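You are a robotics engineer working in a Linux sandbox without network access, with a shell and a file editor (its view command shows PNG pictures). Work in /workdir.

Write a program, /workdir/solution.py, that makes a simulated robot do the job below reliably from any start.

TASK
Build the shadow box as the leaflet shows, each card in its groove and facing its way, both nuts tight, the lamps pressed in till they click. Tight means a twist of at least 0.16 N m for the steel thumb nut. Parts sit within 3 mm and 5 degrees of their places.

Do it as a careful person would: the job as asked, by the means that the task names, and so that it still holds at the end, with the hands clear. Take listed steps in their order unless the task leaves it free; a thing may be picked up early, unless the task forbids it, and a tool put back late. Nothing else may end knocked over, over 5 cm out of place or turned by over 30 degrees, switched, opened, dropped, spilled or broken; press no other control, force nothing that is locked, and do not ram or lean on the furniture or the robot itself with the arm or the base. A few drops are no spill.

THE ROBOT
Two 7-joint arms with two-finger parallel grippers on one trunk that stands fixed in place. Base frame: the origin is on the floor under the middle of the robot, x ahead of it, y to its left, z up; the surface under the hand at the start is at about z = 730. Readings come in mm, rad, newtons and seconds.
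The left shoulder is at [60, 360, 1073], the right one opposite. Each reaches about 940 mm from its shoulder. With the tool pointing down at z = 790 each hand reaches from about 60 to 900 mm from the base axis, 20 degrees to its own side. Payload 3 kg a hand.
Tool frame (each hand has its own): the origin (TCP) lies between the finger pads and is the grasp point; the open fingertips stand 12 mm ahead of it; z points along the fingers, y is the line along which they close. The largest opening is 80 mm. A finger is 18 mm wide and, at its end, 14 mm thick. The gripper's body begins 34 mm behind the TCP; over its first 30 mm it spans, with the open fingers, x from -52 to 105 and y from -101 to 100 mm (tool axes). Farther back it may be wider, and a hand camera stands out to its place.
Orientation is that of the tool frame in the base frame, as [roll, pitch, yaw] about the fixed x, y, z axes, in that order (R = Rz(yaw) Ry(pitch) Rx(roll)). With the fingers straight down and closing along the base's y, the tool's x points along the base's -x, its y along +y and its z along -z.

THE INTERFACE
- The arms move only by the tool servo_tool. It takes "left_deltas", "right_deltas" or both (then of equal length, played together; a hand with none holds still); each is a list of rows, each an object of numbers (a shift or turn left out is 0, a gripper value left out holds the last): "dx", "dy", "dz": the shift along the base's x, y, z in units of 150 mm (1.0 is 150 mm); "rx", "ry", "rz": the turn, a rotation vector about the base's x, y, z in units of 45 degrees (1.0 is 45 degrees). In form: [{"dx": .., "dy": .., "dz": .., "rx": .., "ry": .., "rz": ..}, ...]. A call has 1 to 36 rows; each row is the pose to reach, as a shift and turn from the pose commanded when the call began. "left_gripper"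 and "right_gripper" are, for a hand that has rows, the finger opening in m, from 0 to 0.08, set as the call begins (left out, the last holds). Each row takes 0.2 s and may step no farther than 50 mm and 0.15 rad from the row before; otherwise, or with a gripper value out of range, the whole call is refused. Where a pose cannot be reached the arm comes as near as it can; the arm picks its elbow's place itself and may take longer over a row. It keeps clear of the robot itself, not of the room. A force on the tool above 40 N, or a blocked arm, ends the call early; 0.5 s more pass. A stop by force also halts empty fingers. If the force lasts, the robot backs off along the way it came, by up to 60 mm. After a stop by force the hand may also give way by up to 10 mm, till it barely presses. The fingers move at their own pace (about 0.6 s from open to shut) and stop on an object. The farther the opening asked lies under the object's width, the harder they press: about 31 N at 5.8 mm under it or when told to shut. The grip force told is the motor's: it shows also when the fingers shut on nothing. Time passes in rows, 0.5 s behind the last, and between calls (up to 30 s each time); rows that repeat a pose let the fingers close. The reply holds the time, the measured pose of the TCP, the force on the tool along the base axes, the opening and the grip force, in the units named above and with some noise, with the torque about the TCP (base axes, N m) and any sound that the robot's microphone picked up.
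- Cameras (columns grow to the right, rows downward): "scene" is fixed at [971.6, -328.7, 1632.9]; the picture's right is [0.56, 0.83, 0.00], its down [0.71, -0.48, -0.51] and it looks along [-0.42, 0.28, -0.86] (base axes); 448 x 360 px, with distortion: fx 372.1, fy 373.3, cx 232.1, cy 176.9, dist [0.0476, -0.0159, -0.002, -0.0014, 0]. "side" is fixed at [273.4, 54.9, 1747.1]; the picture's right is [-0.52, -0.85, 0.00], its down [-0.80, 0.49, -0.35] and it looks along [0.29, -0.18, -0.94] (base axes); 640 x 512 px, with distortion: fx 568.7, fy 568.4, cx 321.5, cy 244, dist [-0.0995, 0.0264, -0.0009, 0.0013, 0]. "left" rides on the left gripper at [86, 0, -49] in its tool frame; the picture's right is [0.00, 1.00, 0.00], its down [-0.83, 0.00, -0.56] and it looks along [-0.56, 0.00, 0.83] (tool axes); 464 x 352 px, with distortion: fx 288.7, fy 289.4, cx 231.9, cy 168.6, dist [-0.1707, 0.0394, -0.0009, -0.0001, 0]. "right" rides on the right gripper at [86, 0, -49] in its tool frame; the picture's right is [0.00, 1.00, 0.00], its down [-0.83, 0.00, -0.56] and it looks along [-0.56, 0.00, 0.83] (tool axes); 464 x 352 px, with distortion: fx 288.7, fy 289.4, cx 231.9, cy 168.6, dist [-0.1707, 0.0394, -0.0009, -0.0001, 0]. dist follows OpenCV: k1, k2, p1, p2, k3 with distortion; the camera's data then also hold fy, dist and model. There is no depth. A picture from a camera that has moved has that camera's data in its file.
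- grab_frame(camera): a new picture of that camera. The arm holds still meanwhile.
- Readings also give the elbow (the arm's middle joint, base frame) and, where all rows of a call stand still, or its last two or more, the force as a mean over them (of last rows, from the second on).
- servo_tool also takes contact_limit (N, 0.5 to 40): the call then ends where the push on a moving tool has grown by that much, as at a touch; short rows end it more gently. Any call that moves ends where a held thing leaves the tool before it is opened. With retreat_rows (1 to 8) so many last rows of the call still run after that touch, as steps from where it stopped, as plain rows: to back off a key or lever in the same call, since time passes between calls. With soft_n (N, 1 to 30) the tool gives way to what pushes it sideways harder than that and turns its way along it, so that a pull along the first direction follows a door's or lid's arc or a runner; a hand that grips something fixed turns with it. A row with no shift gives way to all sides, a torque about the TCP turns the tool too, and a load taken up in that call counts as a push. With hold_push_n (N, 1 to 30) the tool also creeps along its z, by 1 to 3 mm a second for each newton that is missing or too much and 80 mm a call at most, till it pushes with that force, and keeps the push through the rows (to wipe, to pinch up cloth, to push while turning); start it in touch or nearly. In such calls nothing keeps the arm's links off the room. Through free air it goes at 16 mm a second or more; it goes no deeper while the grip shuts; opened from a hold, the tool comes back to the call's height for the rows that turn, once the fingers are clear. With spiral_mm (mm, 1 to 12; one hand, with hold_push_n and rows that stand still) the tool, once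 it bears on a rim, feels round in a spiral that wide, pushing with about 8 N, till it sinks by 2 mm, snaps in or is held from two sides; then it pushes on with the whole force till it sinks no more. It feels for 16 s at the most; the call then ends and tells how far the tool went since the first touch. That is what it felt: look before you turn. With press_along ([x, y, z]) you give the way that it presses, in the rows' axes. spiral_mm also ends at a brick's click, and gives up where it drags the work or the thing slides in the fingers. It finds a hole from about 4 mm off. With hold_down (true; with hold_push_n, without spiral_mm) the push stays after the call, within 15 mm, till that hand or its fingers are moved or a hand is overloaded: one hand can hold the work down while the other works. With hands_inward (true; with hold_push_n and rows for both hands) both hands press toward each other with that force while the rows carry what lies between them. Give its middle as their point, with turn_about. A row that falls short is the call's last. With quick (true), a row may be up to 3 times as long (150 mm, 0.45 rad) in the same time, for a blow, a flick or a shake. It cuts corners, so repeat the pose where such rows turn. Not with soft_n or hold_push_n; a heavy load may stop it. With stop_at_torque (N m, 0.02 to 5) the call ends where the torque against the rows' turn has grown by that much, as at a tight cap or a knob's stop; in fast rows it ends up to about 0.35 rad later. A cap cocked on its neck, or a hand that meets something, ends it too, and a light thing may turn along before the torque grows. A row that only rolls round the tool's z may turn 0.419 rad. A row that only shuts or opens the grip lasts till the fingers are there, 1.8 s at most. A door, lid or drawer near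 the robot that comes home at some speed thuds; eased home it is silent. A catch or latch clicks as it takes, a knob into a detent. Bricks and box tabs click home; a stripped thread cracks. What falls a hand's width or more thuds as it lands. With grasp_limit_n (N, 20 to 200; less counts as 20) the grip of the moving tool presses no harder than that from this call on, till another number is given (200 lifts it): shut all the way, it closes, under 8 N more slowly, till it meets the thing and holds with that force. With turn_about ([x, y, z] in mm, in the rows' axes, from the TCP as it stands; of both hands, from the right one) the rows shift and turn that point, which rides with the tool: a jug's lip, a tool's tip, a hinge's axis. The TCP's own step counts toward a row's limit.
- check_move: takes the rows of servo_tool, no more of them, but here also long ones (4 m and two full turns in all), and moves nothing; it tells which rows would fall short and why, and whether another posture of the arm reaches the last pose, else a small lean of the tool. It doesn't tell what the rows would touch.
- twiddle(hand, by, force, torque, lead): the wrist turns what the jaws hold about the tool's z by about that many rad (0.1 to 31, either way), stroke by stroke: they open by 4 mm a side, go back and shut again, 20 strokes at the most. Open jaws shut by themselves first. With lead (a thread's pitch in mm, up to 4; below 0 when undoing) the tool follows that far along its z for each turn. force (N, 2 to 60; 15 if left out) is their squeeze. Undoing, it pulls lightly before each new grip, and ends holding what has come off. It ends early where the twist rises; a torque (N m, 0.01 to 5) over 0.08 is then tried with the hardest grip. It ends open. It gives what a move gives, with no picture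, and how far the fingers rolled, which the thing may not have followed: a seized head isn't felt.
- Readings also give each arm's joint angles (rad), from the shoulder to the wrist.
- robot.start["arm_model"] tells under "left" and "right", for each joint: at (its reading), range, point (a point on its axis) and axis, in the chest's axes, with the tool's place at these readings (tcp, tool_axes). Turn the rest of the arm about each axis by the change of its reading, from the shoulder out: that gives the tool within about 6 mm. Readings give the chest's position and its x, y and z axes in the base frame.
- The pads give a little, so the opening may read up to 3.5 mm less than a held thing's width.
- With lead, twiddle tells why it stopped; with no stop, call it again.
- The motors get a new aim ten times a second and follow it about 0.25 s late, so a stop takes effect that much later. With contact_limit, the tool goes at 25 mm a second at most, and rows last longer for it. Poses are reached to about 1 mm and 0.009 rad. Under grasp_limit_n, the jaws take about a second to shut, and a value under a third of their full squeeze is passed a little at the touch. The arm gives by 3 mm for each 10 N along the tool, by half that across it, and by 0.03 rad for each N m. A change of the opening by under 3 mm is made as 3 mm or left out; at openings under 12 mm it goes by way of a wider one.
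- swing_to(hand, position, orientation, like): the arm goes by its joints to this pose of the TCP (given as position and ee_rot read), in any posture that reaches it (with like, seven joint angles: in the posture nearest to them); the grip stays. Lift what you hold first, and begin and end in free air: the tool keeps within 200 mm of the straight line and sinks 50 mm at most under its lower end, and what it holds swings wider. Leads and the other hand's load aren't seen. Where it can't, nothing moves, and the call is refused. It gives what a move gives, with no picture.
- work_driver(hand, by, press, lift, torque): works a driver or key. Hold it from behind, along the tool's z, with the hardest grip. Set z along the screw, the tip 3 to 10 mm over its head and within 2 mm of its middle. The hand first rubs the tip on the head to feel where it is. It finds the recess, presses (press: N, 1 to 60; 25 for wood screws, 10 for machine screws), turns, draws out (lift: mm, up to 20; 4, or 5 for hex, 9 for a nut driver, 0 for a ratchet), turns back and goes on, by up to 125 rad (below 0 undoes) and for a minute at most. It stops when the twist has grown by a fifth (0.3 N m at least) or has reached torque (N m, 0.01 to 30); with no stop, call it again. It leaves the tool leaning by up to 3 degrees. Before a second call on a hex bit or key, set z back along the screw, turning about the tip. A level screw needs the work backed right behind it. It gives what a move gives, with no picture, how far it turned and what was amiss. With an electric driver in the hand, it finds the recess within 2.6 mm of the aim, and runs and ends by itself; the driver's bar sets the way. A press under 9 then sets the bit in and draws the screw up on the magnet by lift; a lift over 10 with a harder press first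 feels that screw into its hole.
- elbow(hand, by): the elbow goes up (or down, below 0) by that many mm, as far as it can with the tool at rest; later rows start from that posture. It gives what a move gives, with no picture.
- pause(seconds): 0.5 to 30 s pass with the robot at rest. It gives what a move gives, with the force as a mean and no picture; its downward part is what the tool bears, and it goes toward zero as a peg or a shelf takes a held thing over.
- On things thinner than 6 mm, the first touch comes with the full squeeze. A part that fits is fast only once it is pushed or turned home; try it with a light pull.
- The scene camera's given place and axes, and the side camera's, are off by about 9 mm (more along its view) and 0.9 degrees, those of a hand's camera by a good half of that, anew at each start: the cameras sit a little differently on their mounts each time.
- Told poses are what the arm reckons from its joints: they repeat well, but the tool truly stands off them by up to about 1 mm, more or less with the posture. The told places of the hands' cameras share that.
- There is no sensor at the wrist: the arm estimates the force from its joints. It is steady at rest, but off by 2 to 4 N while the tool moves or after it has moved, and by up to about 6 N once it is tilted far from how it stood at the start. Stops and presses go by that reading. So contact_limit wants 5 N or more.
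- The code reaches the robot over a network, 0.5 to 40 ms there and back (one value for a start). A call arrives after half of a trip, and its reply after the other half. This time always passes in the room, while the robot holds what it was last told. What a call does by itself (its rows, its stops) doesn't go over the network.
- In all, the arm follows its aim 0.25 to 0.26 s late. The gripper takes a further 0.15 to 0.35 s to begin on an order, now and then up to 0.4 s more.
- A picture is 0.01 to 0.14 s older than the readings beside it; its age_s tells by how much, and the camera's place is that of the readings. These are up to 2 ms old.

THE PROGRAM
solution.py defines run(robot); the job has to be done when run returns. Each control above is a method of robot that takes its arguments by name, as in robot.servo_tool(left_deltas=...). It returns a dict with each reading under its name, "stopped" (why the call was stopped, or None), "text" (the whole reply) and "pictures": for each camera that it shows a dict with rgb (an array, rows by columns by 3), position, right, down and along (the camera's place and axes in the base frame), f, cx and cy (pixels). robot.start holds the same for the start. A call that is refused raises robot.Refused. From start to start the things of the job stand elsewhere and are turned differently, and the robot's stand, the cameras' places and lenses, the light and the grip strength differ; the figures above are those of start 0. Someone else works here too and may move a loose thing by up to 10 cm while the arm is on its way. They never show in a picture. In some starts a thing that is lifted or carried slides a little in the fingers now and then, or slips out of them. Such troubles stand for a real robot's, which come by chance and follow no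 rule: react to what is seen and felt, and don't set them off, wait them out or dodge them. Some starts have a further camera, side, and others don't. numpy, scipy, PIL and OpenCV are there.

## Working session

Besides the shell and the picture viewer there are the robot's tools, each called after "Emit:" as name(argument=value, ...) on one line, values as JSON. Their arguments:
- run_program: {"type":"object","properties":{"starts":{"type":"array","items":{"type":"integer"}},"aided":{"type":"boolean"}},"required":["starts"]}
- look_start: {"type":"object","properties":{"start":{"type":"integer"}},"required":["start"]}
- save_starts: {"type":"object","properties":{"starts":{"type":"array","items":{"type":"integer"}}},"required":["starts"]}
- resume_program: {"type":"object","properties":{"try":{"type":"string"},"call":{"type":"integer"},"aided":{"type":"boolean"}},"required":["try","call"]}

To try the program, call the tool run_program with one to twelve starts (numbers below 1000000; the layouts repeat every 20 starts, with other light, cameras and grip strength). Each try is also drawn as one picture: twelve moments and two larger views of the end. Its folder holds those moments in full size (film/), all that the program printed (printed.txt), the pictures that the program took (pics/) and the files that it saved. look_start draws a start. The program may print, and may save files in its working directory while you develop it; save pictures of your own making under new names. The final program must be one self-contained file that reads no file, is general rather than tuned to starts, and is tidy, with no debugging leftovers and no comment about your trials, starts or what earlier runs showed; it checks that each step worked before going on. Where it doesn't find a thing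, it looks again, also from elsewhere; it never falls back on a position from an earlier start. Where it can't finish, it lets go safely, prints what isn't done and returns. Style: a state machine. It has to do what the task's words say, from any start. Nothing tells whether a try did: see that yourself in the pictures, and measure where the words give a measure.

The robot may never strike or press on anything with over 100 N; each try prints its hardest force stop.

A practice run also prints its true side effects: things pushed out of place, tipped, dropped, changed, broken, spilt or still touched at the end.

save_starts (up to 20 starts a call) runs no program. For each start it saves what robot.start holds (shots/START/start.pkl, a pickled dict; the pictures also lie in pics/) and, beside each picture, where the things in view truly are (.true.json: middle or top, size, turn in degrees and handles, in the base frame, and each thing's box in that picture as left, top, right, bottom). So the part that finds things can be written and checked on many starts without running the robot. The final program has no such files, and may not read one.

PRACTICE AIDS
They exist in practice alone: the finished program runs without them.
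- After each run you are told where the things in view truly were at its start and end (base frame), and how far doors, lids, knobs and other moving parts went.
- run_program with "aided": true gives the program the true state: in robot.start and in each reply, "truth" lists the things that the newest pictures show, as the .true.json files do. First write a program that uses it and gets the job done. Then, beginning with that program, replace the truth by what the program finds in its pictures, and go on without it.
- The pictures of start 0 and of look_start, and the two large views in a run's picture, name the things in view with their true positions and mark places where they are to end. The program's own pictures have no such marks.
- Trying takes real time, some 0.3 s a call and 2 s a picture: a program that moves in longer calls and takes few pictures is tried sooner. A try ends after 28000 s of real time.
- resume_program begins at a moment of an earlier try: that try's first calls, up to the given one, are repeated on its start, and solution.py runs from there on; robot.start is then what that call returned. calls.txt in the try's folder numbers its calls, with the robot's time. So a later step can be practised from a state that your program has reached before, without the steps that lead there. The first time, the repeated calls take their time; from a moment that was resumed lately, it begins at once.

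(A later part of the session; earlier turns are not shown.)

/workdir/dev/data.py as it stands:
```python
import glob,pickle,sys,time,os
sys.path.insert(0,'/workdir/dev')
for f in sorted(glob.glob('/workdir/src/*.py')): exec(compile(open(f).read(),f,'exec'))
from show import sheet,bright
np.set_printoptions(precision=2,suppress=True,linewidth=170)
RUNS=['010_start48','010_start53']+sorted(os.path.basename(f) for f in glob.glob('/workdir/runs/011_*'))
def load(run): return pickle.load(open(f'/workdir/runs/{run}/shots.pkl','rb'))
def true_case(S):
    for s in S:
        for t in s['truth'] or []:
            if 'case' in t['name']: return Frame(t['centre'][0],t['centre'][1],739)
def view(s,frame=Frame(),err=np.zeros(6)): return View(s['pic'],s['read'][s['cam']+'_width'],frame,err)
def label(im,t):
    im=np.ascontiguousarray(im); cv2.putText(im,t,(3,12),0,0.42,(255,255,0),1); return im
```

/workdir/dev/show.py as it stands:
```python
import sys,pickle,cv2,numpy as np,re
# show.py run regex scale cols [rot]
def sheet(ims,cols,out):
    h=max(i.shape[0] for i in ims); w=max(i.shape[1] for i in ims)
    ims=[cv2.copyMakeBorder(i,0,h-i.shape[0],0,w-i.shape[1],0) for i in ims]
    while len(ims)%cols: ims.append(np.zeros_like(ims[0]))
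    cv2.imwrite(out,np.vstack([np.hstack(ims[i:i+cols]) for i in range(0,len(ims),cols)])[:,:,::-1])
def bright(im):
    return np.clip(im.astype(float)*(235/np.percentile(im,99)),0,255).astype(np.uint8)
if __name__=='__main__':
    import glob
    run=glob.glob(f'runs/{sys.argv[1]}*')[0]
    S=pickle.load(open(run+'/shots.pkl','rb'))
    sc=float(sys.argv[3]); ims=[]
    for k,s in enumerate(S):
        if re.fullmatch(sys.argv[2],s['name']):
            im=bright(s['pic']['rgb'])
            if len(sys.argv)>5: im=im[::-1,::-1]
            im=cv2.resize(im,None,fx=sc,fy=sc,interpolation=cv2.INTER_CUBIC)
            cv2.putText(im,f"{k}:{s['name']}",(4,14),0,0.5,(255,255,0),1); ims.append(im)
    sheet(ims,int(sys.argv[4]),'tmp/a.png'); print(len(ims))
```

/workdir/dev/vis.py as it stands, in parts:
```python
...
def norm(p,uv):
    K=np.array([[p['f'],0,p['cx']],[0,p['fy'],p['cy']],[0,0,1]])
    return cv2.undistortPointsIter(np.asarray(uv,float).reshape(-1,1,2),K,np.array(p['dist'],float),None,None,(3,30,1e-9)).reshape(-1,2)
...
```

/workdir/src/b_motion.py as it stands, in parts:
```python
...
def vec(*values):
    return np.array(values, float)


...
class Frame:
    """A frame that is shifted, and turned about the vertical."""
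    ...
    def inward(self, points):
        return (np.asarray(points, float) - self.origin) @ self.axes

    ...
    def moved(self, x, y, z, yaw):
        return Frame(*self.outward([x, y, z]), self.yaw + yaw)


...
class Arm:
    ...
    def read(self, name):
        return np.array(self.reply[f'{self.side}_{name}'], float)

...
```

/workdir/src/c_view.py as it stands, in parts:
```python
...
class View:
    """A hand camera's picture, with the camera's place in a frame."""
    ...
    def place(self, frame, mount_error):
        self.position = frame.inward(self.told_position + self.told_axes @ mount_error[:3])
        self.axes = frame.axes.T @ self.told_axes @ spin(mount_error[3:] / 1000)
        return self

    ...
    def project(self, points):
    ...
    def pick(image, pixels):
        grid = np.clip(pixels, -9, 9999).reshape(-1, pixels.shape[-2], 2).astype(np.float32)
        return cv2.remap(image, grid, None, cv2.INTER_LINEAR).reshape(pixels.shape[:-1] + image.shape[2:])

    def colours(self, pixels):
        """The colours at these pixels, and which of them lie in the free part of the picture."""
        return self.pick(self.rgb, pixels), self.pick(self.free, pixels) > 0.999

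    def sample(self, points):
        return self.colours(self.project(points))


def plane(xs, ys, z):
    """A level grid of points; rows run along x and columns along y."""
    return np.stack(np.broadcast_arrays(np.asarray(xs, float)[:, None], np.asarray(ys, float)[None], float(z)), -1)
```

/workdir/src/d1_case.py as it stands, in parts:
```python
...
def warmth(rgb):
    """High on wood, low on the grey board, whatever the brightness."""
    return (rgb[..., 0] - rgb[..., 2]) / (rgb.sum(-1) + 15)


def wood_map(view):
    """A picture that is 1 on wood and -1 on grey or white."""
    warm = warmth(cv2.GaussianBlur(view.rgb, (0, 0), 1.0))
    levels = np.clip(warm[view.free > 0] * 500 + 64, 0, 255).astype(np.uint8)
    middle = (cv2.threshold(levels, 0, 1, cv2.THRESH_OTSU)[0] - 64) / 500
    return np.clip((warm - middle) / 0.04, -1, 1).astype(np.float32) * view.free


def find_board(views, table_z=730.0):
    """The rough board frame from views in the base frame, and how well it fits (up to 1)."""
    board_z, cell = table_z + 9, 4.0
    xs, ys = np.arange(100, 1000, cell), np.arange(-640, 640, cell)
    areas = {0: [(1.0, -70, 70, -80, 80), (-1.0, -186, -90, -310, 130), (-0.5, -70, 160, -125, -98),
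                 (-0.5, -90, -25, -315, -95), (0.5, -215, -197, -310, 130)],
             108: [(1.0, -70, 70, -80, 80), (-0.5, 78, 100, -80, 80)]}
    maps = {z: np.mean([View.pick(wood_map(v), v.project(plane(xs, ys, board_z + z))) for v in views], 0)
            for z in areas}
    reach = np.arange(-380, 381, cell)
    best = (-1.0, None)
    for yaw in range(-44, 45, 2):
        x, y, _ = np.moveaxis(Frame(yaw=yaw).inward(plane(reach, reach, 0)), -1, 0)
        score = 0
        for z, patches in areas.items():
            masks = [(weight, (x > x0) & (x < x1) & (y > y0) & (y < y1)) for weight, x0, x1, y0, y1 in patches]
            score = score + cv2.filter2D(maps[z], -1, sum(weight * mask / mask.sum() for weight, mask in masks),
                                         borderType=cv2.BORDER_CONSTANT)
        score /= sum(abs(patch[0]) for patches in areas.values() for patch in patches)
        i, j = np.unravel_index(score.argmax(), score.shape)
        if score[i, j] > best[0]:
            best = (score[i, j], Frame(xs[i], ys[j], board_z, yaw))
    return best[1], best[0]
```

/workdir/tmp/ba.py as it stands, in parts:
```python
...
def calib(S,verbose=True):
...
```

View /workdir/tmp/a.png

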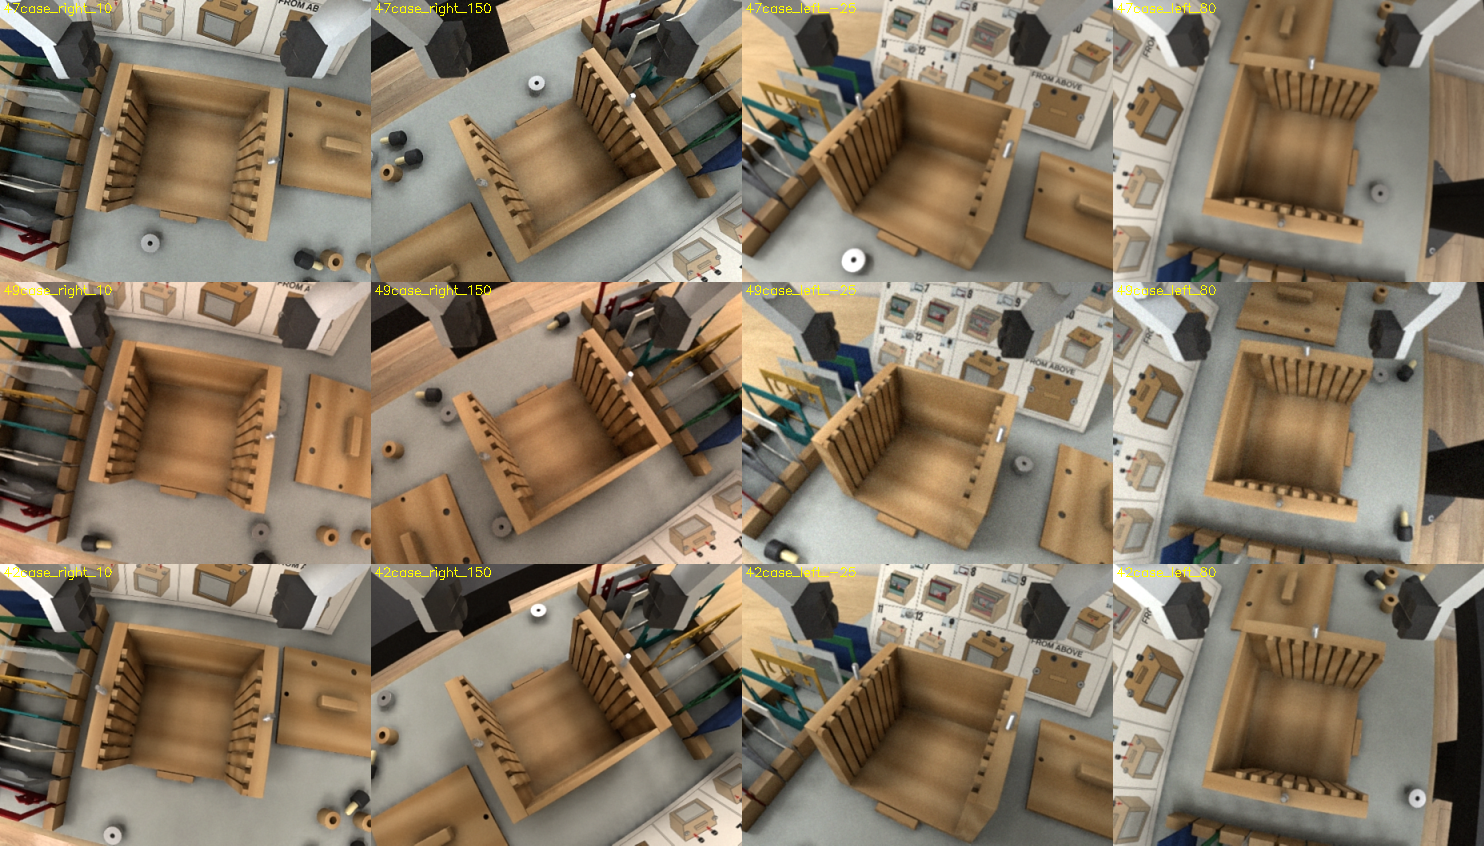

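```bash
cd /workdir; python3 - <<'E'
p='src/d1_case.py'; s=open(p).read()
s=s.replace('''(-1.0, -186, -90, -310, 130), (-0.5, -70, 160, -125, -98),
                 (-0.5, -90, -25, -315, -95), (0.5, -215, -197, -310, 130)],
             108: [(1.0, -70, 70, -80, 80), (-0.5, 78, 100, -80, 80)]}''','''(-1.0, -186, -90, -310, 130), (-0.3, -90, -25, -315, -95),
                 (0.5, -215, -197, -310, 130), (0.3, -186, 100, -345, -325)],
             108: [(1.0, -70, 70, -80, 80), (-0.5, 78, 100, -80, 80), (-0.3, -70, 70, 88, 104), (-0.3, -70, 70, -104, -88)]}''')
s=s.replace("np.mean([View.pick(wood_map(v), v.project(plane(xs, ys, board_z + z))) for v in views], 0)\n            for z in areas}","mean_wood(views, plane(xs, ys, board_z + z)) for z in areas}")
s=s.replace('''def find_board(''','''def mean_wood(views, points):
    pixels = [view.project(points) for view in views]
    seen = sum(View.pick(view.free, p) for view, p in zip(views, pixels))
    return sum(View.pick(wood_map(view), p) for view, p in zip(views, pixels)) / np.maximum(seen, 1)


def find_board(''')
s+='''

def block_edges(half_x, half_y, bottom, top, piece=24.0):
    """Short pieces of a block's edges: their two ends, and the normals of the two faces that meet there."""
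    middle, half = vec(0, 0, (top + bottom) / 2), vec(half_x, half_y, (top - bottom) / 2)
    pieces = []
    for along in range(3):
        first, second = np.delete(np.eye(3), along, 0)
        cuts = np.linspace(3 - half[along], half[along] - 3, int(2 * half[along] / piece) + 1)
        for a, b, (t0, t1) in itertools.product((first, -first), (second, -second), zip(cuts, cuts[1:])):
            base = middle + (a + b) * half
            pieces.append([base + t0 * np.eye(3)[along], base + t1 * np.eye(3)[along], a, b])
    return np.array(pieces)


def case_edges():
    edges = block_edges(73, 84, 0, 111)
    x, y, z = edges[:, :2].mean(1).T
    open_front, behind_cleat = (x < -72) & (z > 110), (z < 1) & (np.minimum(abs(x), abs(y)) < 45)
    return edges[~open_front & ~behind_cleat]


def measure_edges(view, edges, span, by_wood):
    """Looks up to span pixels across each visible edge piece for the real edge.

    Returns the pieces' middles, their normals in the picture and where along these the edge lies.
    """
    middles = edges[:, :2].mean(1)
    toward = view.position - middles
    facing = np.einsum('nkj,nj->nk', edges[:, 2:], toward) / np.linalg.norm(toward, axis=1)[:, None]
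    outline = (facing.max(1) > 0) & (facing.min(1) < 0)
    keep = (outline if by_wood else facing.max(1) > 0) & (np.abs(facing).min(1) > 0.06)
    edges, middles = edges[keep], middles[keep]
    along = view.project(edges[:, :1] + np.linspace(0, 1, 9)[:, None] * (edges[:, 1:2] - edges[:, :1]))
    normals = (along[:, -1] - along[:, 0])[:, ::-1] * vec(1, -1)
    length = np.linalg.norm(normals, axis=1)
    outward = view.project(middles + edges[:, 2:].sum(1)) - along[:, 4]
    normals *= (np.sign((normals * outward).sum(1)) / np.maximum(length, 1e-6))[:, None]
    offsets = np.arange(-span - 2, span + 2.1, 0.5)
    rgb, free = view.colours(along[:, :, None] + offsets[:, None] * normals[:, None, None])
    profile = rgb.mean(1)
    if by_wood:
        strength = -ndimage.gaussian_filter1d(warmth(profile), 2, 1, order=1) / 0.004
    else:
        slope = ndimage.gaussian_filter1d(profile, 1.5, 1, order=1)
        strength = np.linalg.norm(slope, axis=-1) / (0.02 * profile.mean((1, 2))[:, None] + 0.3)
    rows, peak = np.arange(len(edges)), strength[:, 4:-4].argmax(1) + 4
    before, top, after = (strength[rows, peak + k] for k in (-1, 0, 1))
    good = (top > 1) & (top >= np.maximum(before, after)) & free.all((1, 2)) & (length > 6)
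    offset = offsets[peak] + 0.25 * (before - after) / np.minimum(before - 2 * top + after, -1e-6)
    return middles[good], normals[good], ((normals * along[:, 4]).sum(1) + offset)[good]


def fit_edges(views, edges, frame, mount_error, spread, spans):
    """Moves a frame, and the camera on its mount, till the edges lie on those in the pictures.

    spread: how far x, y, z, yaw and the six mount errors may be off. Returns the frame, the mount
    error and the share of the measured edge pieces that agree.
    """
    def settle(values):
        change = values * spread
        found, error = frame.moved(*change[:4]), mount_error + change[4:]
        for view in views:
            view.place(found, error)
        return found, error

    def misses(values):
        settle(values)
        return np.concatenate([(view.project(points) * normals).sum(1) - seen
                               for view, (points, normals, seen) in zip(views, marks)])

    values = np.zeros(10)
    for span in spans:
        settle(values)
        marks = [measure_edges(view, edges, span, by_wood=span > 4) for view in views]
        values = least_squares(lambda v: np.r_[misses(v), 0.3 * v], values, loss='cauchy', f_scale=span / 5).x
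    agreeing = np.abs(misses(values)) < 1
    return *settle(values), agreeing.sum() / max(len(agreeing), 8 * len(views))


def calibrate(views, frame, mount_error):
    """The exact board frame and the camera's error on its mount, from views all round the case."""
    spread = vec(10, 10, 5, 3, 5, 5, 5, 8, 8, 8)
    return fit_edges(views, case_edges(), frame, mount_error, spread, (20, 12, 6, 3, 2, 2))
'''
open(p,'w').write(s)
E
cat > tmp/t2.py <<'E'
exec(open('/workdir/dev/data.py').read())
sys.path.insert(0,'/workdir/tmp'); import ba
out={}
for r in RUNS:
    S=load(r); F=true_case(S)
    f0,sc=find_board([view(s) for s in S if s['name'] in('S1','S4')]); print(r,f0.origin-F.origin,f0.yaw,round(sc,2))
    for h in('right','left'):
        T=[s for s in S if s['name'].startswith('case_'+h)]
        t=time.time(); f1,sc=find_board([view(s) for s in T]); f,e,q=calibrate([view(s) for s in T],f1,np.zeros(6)); t=time.time()-t
        x=ba.calib([s for s in S if s['cam']==h],False)*[1,1,1,1e3,1e3,1e3] if len(sys.argv)>1 else e
        print('  ',h[0],f1.origin[:2]-F.origin[:2],f1.yaw,f'{sc:.2f}','|',f.origin-F.origin,f'{f.yaw:.2f}',np.round(e,1),f'q{q:.2f} {t:.1f}s','sift',np.round(x-e,1))
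        out[r,h]=(np.r_[f.origin,f.yaw],e)
pickle.dump(out,open('/workdir/tmp/cal.pkl','wb'))
E
python3 tmp/t2.py s
```

```text
010_start48 [10.  9.  0.] 0 0.78
   r [10.  5.] 0 0.66 | [1.42 0.15 0.53] -0.25 [ 0.1  1.1 -8.  -1.7 -0.3 -3.5] q0.97 0.8s sift [-0.4  0.1  1.6  0.4  2.1 -3.5]
   l [6. 1.] 0 0.65 | [ 0.69 -0.54  0.11] 0.03 [-2.9  0.  -4.7 -0.4  1.3  2.3] q0.99 0.8s sift [ 0.9 -0.5  0.8 -1.5 -2.8 -1.9]
010_start53 [ 6. -3.  0.] 0 0.93
   r [ 2. -3.] 0 0.64 | [ 0.15  0.97 -0.37] -0.05 [ 1.6 -3.2  6.1 -0.7  4.1  0.1] q0.99 0.8s sift [ 0.4  0.3  0.7  1.2 -1.8 -0.8]
   l [6. 1.] 0 0.64 | [0.25 1.18 0.13] 0.03 [-0.8  1.7 -2.2  6.8 -0.9 -3.2] q0.99 0.8s sift [ 0.5  0.   0.6 -0.6 -1.9 -0. ]
011_start42 [ 6. -3.  0.] 0 0.92
   r [ 6. -3.] 0 0.65 | [1.31 0.25 0.22] 0.49 [-0.9 -2.6  2.  -2.8  1.1  4.7] q0.99 0.8s sift [ 1.5 -0.1  0.  -0.4 -6.1  6.5]
   l [2. 1.] 0 0.63 | [ 0.77  0.32 -0.43] 0.59 [ 0.4  2.9  5.6 -1.7  2.8 -5.4] q0.99 0.7s sift [ 1.6 -0.4  1.5 -2.  -6.   8.3]
011_start45 [ -2. -13.   0.] 0 0.85
   r [2. 3.] 0 0.65 | [-0.53  1.39  0.48] 0.42 [ -1.8   1.   -1.4 -10.8  17.3   0.2] q0.90 0.8s sift [ 1.5 -0.  -0.4 -0.8 -7.1  4.8]
   l [-2.  3.] 0 0.60 | [-1.05  0.45 -0.12] 1.01 [-2.1  4.8  2.9 -3.7 22.8 -7.6] q0.94 0.8s sift [  3.1   0.2   0.9  -2.  -12.8  19.1]
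011_start47 [-2. -7.  0.] 0 0.94
   r [ 2. -3.] 0 0.66 | [-0.22  1.03 -0.26] 0.32 [ 0.2  2.8  3.7 -3.3 12.2  0.9] q0.99 0.7s sift [ 1.5  0.3  0.4  0.8 -6.1  2.3]
   l [6. 1.] 0 0.64 | [ 0.06  0.57 -0.26] -0.09 [-1.6 -3.2 -0.5 -3.7 -0.3  2.2] q0.99 0.8s sift [-0.1 -0.1  0.  -1.4  0.8 -1.6]
011_start49 [  6. -13.   0.] 0 0.82
   r [ 6. -1.] 0 0.65 | [-0.69 -0.92  1.53] -0.45 [ 4.  -4.3 -5.2 -2.2  0.8  1.8] q0.80 0.8s sift [ -0.5  -0.3   2.1  -0.1   1.  -11.1]
   l [2. 3.] 0 0.63 | [-0.42 -0.49  0.86] 0.26 [ -4.9  -2.  -11.7  -9.1   0.3   2.9] q0.92 0.7s sift [ 1.4  1.2  0.3  2.1 -4.3  8.4]
011_start50 [  4. -13.   0.] 0 0.95
   r [ 4. -5.] 0 0.63 | [-1.19 -0.23 -0.02] -0.18 [ 7.9 -0.7  4.3  5.3  1.4  6.9] q0.99 0.7s sift [-0.8 -0.2  0.4 -0.7  3.2 -3.1]
   l [ 0. -5.] 0 0.59 | [-1.16 -0.59  1.25] 0.37 [ 0.8  0.1  3.1 11.7 -0.9  4.4] q0.97 0.7s sift [ 0.9 -0.2  1.5 -0.4 -3.   6.4]
011_start51 [4. 1. 0.] 0 0.87
   r [ 4. -3.] 0 0.67 | [ 1.27  1.05 -0.37] -0.18 [ 4.2  0.4  0.2 -5.3 -4.2  1.7] q0.97 0.7s sift [-0.2  0.3  0.7  0.2  1.1 -4.2]
   l [4. 1.] 0 0.64 | [ 0.62  0.25 -1.7 ] 0.20 [-3.1  1.6  1.7  4.6  1.9  4. ] q0.95 0.7s sift [ 1.1  0.   0.1 -1.5 -3.7  1.2]
011_start57 [  4. -11.   0.] 0 0.85
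   r [ 4. -7.] 0 0.60 | [ 0.54 -0.68  0.22] 0.01 [ 0.4  4.5 -5.1  3.8  6.5 11.7] q0.98 0.7s sift [-0.3 -0.2  1.  -0.1  1.  -1. ]
   l [4. 1.] 0 0.58 | [ 0.09 -0.32  0.31] 0.05 [-3.3  0.   2.  -9.  -1.9  7.8] q0.99 0.6s sift [ 0.3 -0.3  0.6 -2.2 -1.1  0.8]
011_start58 [4. 3. 0.] 0 0.95
   r [ 4. -1.] 2 0.67 | [ 1.07 -1.02  0.65] -0.42 [ 1.5  0.7 -4.9 -2.  -4.  11.3] q0.99 0.7s sift [-0.8  0.1  1.5  1.4  2.9 -6. ]
   l [4. 3.] 0 0.63 | [-0.25 -0.43  0.66] 0.19 [ -4.    2.6  -3.4 -10.2   1.7  -3.4] q0.95 0.7s sift [ 1.2  0.3  1.6 -0.7 -4.   1.2]
011_start60 [ 2. -9.  0.] 0 0.92
   r [ 6. -5.] 0 0.64 | [ 0.6  -1.04  0.46] -0.01 [ 4.9 -3.7  0.8 -7.7  2.  -4.7] q0.97 0.7s sift [ 0.2 -0.3  1.3 -0.9 -0.6 -0.9]
   l [ 2. -1.] 0 0.62 | [-0.41 -1.03 -0.37] 0.83 [  4.3   1.7  -2.5   5.   12.4 -15.7] q0.98 0.8s sift [ 2.  -0.2  1.  -2.  -7.7 13. ]
011_start75 [  0. -11.   0.] 0 0.76
   r [ 4. -3.] 0 0.65 | [1.84 1.37 0.97] -1.06 [ 2.5 -1.5  7.  -6.9 -6.3 23.6] q0.85 0.8s sift [ -2.    0.5   2.    4.    8.8 -17.1]
   l [ 4. -3.] 0 0.64 | [ 0.75 -0.14 -0.62] 0.20 [-2.3 -1.7  3.9 -0.3  9.9 -6.5] q0.97 0.8s sift [ 1.5 -0.2 -0.8 -1.8 -5.4  6.9]
```

```bash
cd /workdir; cat > tmp/t3.py <<'E'
exec(open('/workdir/dev/data.py').read())
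sys.path.insert(0,'/workdir/tmp'); import ba
if os.path.exists('tmp/sift.pkl'): SI=pickle.load(open('tmp/sift.pkl','rb'))
else:
    SI={(r,h):ba.calib([s for s in load(r) if s['cam']==h],False)*[1,1,1,1e3,1e3,1e3] for r in RUNS for h in('right','left')}; pickle.dump(SI,open('tmp/sift.pkl','wb'))
out={}; cls={}
for r in RUNS:
    S=load(r); F=true_case(S)
    for h in('right','left'):
        T=[s for s in S if s['cam']==h and s['name'][0] in 'cSs']+[s for s in S if s['cam']==h and s['name'][0]=='r']
        vs=[view(s) for s in T]
        f,e,q=calibrate(vs,F.moved(4,-3,0,0),np.zeros(6))
        print(r[-2:],h[0],f.origin-F.origin,f'{f.yaw:.2f}',np.round(e,1),f'q{q:.2f}','sift',np.round(SI[r,h]-e,1))
        out[r,h]=(np.r_[f.origin,f.yaw],e)
        for v in vs:
            P,N,T_=measure_edges(v,case_edges(),2,False)
            res=T_-(v.project(P)*N).sum(1)
            for p,x in zip(P,res):
                k=tuple(int(c) if abs(abs(c)-m)<.1 or (m==111 and c==0) else '*' for c,m in zip(np.round(p,3),(73,84,111)))
                cls.setdefault(k,[]).append(x)
for k,v in cls.items(): print(k,len(v),np.round(np.median(v),2),np.round(np.median(np.abs(v-np.median(v))),2))
pickle.dump(out,open('/workdir/tmp/cal.pkl','wb'))
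E
python3 tmp/t3.py
```

```text
48 r [1.37 0.16 0.26] -0.05 [-0.1  0.9 -7.7 -1.9  0.4 -6.5] q0.96 sift [-0.2  0.3  1.3  0.6  1.4 -0.5]
48 l [ 0.73 -0.52  0.04] 0.03 [-2.4 -0.2 -4.7 -1.3 -0.8  1.6] q0.99 sift [ 0.4 -0.2  0.9 -0.6 -0.8 -1.2]
53 r [ 0.06  1.   -0.3 ] -0.04 [ 2.2 -2.7  6.1  1.4  1.1 -1. ] q0.98 sift [-0.2 -0.2  0.7 -0.9  1.2  0.2]
53 l [0.23 1.17 0.02] -0.03 [-0.8  1.6 -2.1  6.6 -1.  -2.3] q0.98 sift [ 0.5  0.1  0.5 -0.4 -1.9 -0.8]
42 r [1.36 0.28 0.12] 0.04 [ 0.2 -2.9  2.  -3.7 -3.4 10.9] q0.98 sift [ 0.4  0.2 -0.   0.5 -1.6  0.3]
42 l [ 0.76  0.27 -0.54] 0.05 [ 1.2  2.6  5.8 -2.7 -0.8  3.7] q0.98 sift [ 0.8 -0.1  1.3 -1.  -2.5 -0.7]
45 r [-0.49  1.32  0.53] 0.05 [ -1.3   0.5  -1.3 -12.8  14.9   6.6] q0.90 sift [ 1.1  0.5 -0.5  1.2 -4.8 -1.7]
45 l [-1.12  0.45 -0.35] -0.36 [-0.2  4.5  3.3 -4.7 14.3 14.4] q0.93 sift [ 1.3  0.5  0.6 -1.  -4.3 -2.9]
47 r [-0.29  1.01 -0.29] -0.06 [ 1.5  2.8  3.8 -3.2  6.5  5.6] q0.98 sift [ 0.2  0.2  0.3  0.6 -0.4 -2.4]
47 l [ 0.07  0.57 -0.25] -0.10 [-1.8 -3.3 -0.5 -4.3  0.7  2.3] q0.98 sift [ 0.1  0.   0.1 -0.8 -0.2 -1.7]
49 r [-0.86 -0.87  1.  ] 0.15 [ 3.3 -4.6 -4.3 -2.   3.3 -7.5] q0.84 sift [ 0.2  0.   1.2 -0.3 -1.5 -1.8]
49 l [-0.44 -0.54  0.79] -0.16 [ -4.2  -2.1 -11.7  -9.5  -2.3   9.9] q0.92 sift [ 0.8  1.3  0.2  2.5 -1.7  1.4]
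50 r [-1.25 -0.24 -0.09] 0.05 [ 7.1 -0.9  4.4  4.9  5.   3.8] q0.98 sift [ 0.  -0.   0.3 -0.3 -0.4  0.1]
50 l [-1.12 -0.61  1.3 ] -0.12 [ 1.4 -0.3  3.1 10.1 -3.5 12. ] q0.96 sift [ 0.2  0.1  1.5  1.2 -0.4 -1.2]
51 r [ 1.17  1.05 -0.27] 0.05 [ 3.9  0.3  0.2 -6.1 -3.1 -2.1] q0.96 sift [ 0.1  0.5  0.6  1.  -0.1 -0.4]
51 l [ 0.61  0.25 -1.65] -0.02 [-2.7  1.5  1.7  4.4  0.4  7.3] q0.94 sift [ 0.8  0.1  0.2 -1.2 -2.2 -2.1]
57 r [ 0.5  -0.65  0.09] 0.12 [ 0.2  4.3 -4.9  3.1  7.3  9.7] q0.98 sift [-0.1  0.   0.9  0.6  0.3  1. ]
57 l [ 0.08 -0.35  0.3 ] 0.01 [-3.7 -0.2  2.1 -9.6 -0.3  9.1] q0.98 sift [ 0.7 -0.2  0.5 -1.6 -2.7 -0.5]
58 r [ 1.02 -1.01  0.48] 0.01 [ 0.8  0.8 -4.7 -1.2 -1.3  4.7] q0.95 sift [-0.1 -0.   1.3  0.7  0.2  0.6]
58 l [-0.24 -0.51  0.79] -0.04 [ -3.5   2.4  -3.4 -11.4  -0.6   0.1] q0.92 sift [ 0.6  0.6  1.7  0.6 -1.8 -2.3]
60 r [ 0.56 -1.04  0.23] 0.07 [ 4.9 -4.   1.1 -8.5  1.7 -6.2] q0.94 sift [ 0.2  0.   1.1 -0.1 -0.3  0.6]
60 l [-0.35 -1.07 -0.47] -0.07 [ 5.8  1.2 -2.2  2.8  6.2 -1.9] q0.94 sift [ 0.5  0.3  0.7  0.2 -1.4 -0.7]
75 r [1.79 1.53 0.33] 0.04 [ 1.5 -1.3  7.5 -4.5 -1.2  5.6] q0.84 sift [-0.9  0.3  1.5  1.6  3.8  0.9]
75 l [ 0.79 -0.14 -0.5 ] -0.22 [-1.3 -2.4  3.9 -3.3  5.9  0.2] q0.93 sift [ 0.5  0.5 -0.7  1.2 -1.4  0.2]
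('*', -84, 111) 1232 -0.05 0.18
('*', -84, 0) 80 0.13 0.31
(73, '*', 111) 1567 0.01 0.19
(73, -84, '*') 263 -0.0 0.2
('*', 84, 111) 1324 0.0 0.18
(-73, '*', 0) 427 -0.04 0.28
(-73, 84, '*') 414 -0.2 0.22
(-73, -84, '*') 340 -0.07 0.24
(73, '*', 0) 139 -0.13 0.15
(73, 84, '*') 312 -0.36 0.25
('*', 84, 0) 120 -0.24 0.28
```

```bash
cd /workdir
cat >> dev/data.py <<'E'
CAL=pickle.load(open('/workdir/tmp/cal.pkl','rb'))
def views(run,pat,S=None):
    import re
    S=S or load(run); o=[]
    for s in S:
        if s['cam'] in('left','right') and re.fullmatch(pat,s['name']):
            f,e=CAL[run,s['cam']]; v=view(s,Frame(*f),e); v.shot=s; o.append(v)
    return o
E
python3 - <<'E'
exec(open('/workdir/dev/data.py').read())
ims=[]
for r in ('011_start47','011_start49','011_start42'):
    for v in views(r,'rack.*'):
        im=bright(v.rgb).copy()
        for k in range(8):
            for y in(-68,68):
                for z in(100,86):
                    u=v.project(vec(-143+36*k,215+y,z)); cv2.circle(im,tuple(np.round(u).astype(int)),1,(255,0,255),-1)
        ims.append(label(im[::-1,::-1],r[-2:]+v.shot['name']))
sheet(ims,3,'/workdir/tmp/a.png')
E
```

```text
(no output)
```

View /workdir/tmp/a.png

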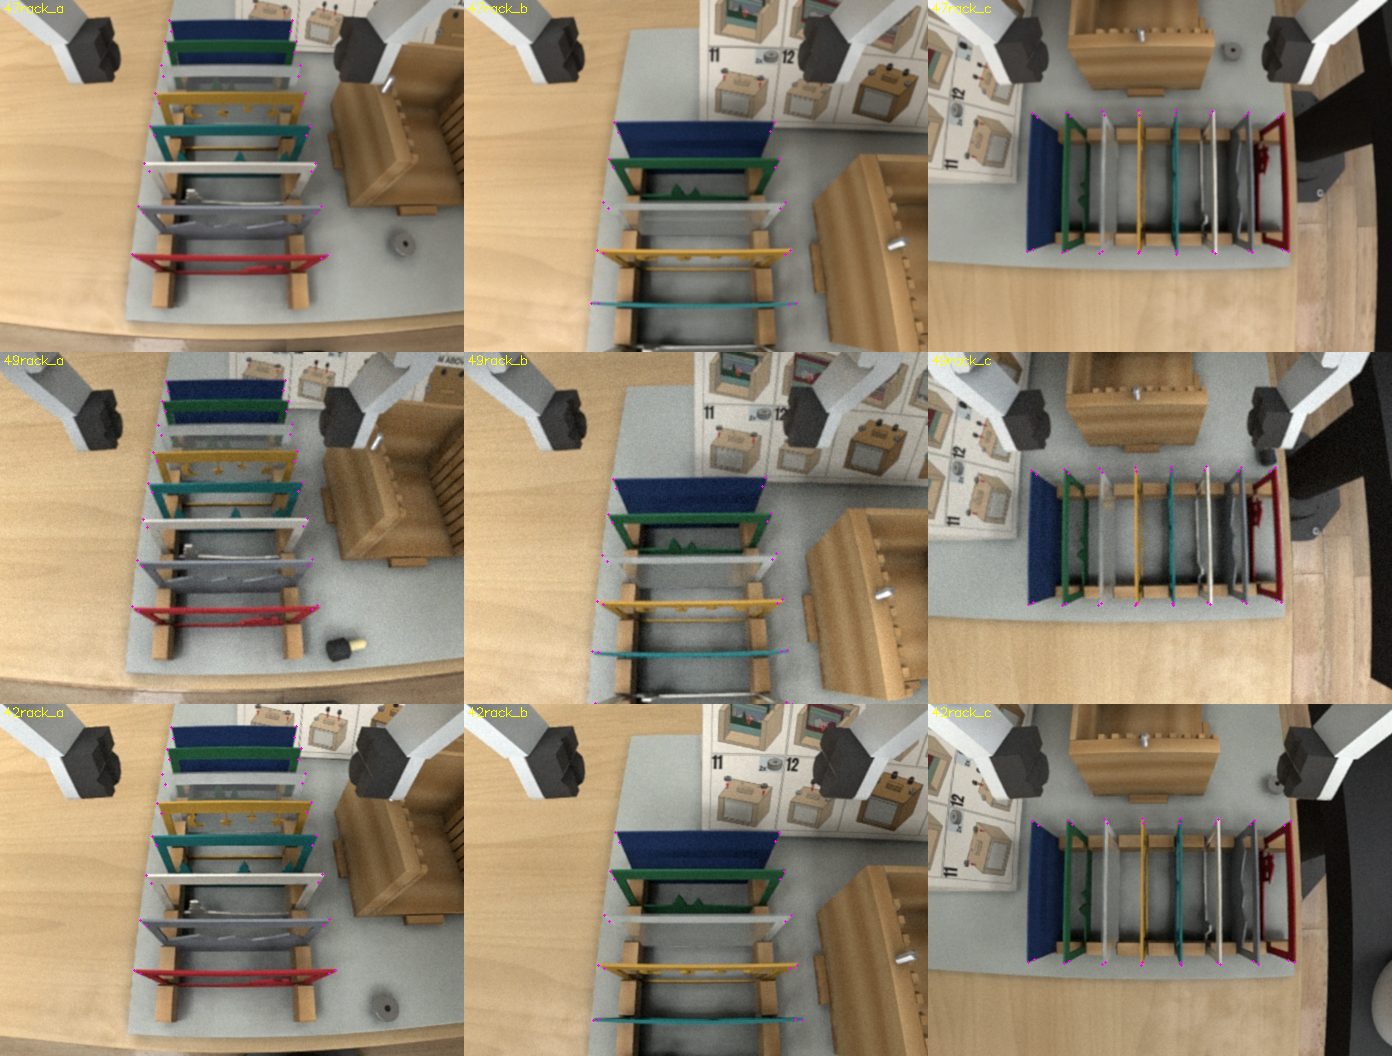

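```bash
cd /workdir; python3 - <<'E'
exec(open('/workdir/dev/data.py').read())
names='red grey white teal gold pane green blue'.split()
def bar(v,x):
    P=np.array([(x,215+y,z) for y in np.linspace(-55,55,23) for z in(91,93,95)])
    d=v.position-vec(x,215,93); s=d[0]/np.linalg.norm(d)
    rgb,ok=v.sample(P)
    if ok.mean()<.6 or abs(s)<0.1 or abs(d[0])/d[2]*10>30: return None
    return np.median(rgb[ok],0),s
def grey(v):
    rgb,ok=v.sample(plane(np.arange(-180,160,6),np.arange(100,315,6),0)); rgb=rgb[ok]
    w=warmth(rgb); rgb=rgb[(np.ptp(rgb,axis=1)/rgb.mean(1)<np.percentile(np.ptp(rgb,axis=1)/rgb.mean(1),40))]
    return np.median(rgb[rgb.sum(1)>np.median(rgb.sum(1))],0)
for tag in('rack_a','rack_b','rack_c','case_left_-25'):
    A={n:[] for n in names}
    for r in RUNS:
        for v in views(r,tag):
            g=grey(v)
            for k,n in enumerate(names):
                b=bar(v,-143+36*k)
                if b is not None:
                    l=np.log((b[0]+8)/(g+8)); A[n].append([l.mean(),l[0]-l[1],l[2]-l[1],b[1]])
    print(tag)
    for n in names:
        if A[n]: a=np.array(A[n]); print('  ',n,len(a),a.mean(0),a[:,:3].std(0),a[:,0].min().round(2),a[:,0].max().round(2))
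E
```

```text
rack_a
   red 11 [-0.66  1.07  0.1  -0.15] [0.07 0.06 0.01] -0.76 -0.52
   grey 11 [-0.38 -0.01  0.07 -0.31] [0.11 0.01 0.01] -0.52 -0.17
   white 11 [-0.04  0.04 -0.03 -0.45] [0.04 0.01 0.  ] -0.1 0.01
   teal 11 [-0.95 -0.93  0.04 -0.56] [0.03 0.03 0.01] -1.02 -0.91
   gold 11 [-0.59  0.25 -0.77 -0.65] [0.03 0.01 0.01] -0.64 -0.54
   pane 11 [-0.02 -0.01  0.01 -0.71] [0.04 0.01 0.  ] -0.08 0.05
   green 11 [-1.09 -0.67 -0.35 -0.77] [0.04 0.02 0.01] -1.14 -1.0
   blue 11 [-1.21 -0.33  0.49 -0.81] [0.04 0.02 0.01] -1.26 -1.11
rack_b
   gold 12 [-0.13  0.24 -0.65 -0.16] [0.1  0.01 0.05] -0.3 0.01
   pane 12 [ 0.14 -0.    0.01 -0.32] [0.06 0.01 0.01] 0.07 0.25
   green 12 [-0.92 -0.65 -0.33 -0.46] [0.05 0.02 0.01] -0.99 -0.83
   blue 12 [-1.08 -0.33  0.49 -0.57] [0.06 0.01 0.01] -1.15 -0.97
rack_c
   red 12 [-1.42  1.26  0.08  0.41] [0.04 0.06 0.02] -1.51 -1.37
   grey 12 [-0.67  0.01  0.02  0.31] [0.04 0.01 0.01] -0.73 -0.59
   white 12 [-0.11  0.03 -0.05  0.19] [0.14 0.01 0.02] -0.35 0.18
   pane 12 [-0.06 -0.   -0.   -0.19] [0.07 0.01 0.01] -0.18 0.06
   green 12 [-0.94 -0.6  -0.32 -0.31] [0.07 0.03 0.02] -1.05 -0.83
   blue 12 [-1.1  -0.32  0.48 -0.42] [0.06 0.01 0.01] -1.19 -0.99
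case_left_-25
   white 2 [ 0.18  0.04 -0.02 -0.22] [0.03 0.   0.01] 0.16 0.21
   teal 12 [-0.69 -0.81  0.05 -0.31] [0.04 0.02 0.01] -0.77 -0.61
   gold 12 [-0.38  0.24 -0.72 -0.4 ] [0.05 0.01 0.01] -0.46 -0.3
```

```bash
cd /workdir; python3 - <<'E'
exec(open('/workdir/dev/data.py').read())
ims=[]
for r in RUNS:
    S=load(r); F=true_case(S); row=[]
    for v in views(r,'survey.*|near_(nut|lamp)',S):
        for t in v.shot['truth']:
            if 'nut' in t['name'] or 'lamp' in t['name']:
                c=F.inward(t['centre']); g=np.arange(-30,30,1/1.4)
                rgb,ok=v.sample(plane(c[0]-g,c[1]-g,12))
                if ok[20:-20,20:-20].all() and (v.shot['name'][0]=='s' or np.linalg.norm(F.inward(v.shot['read']['right_position'])[:2]-c[:2])<5):
                    row.append(np.clip(rgb*140/np.median(rgb),0,255).astype(np.uint8))
    row=row[:16]+[np.zeros_like(row[0])]*(16-len(row)); ims+=row
sheet(ims,16,'/workdir/tmp/a.png')
E
```

```text
(no output)
```

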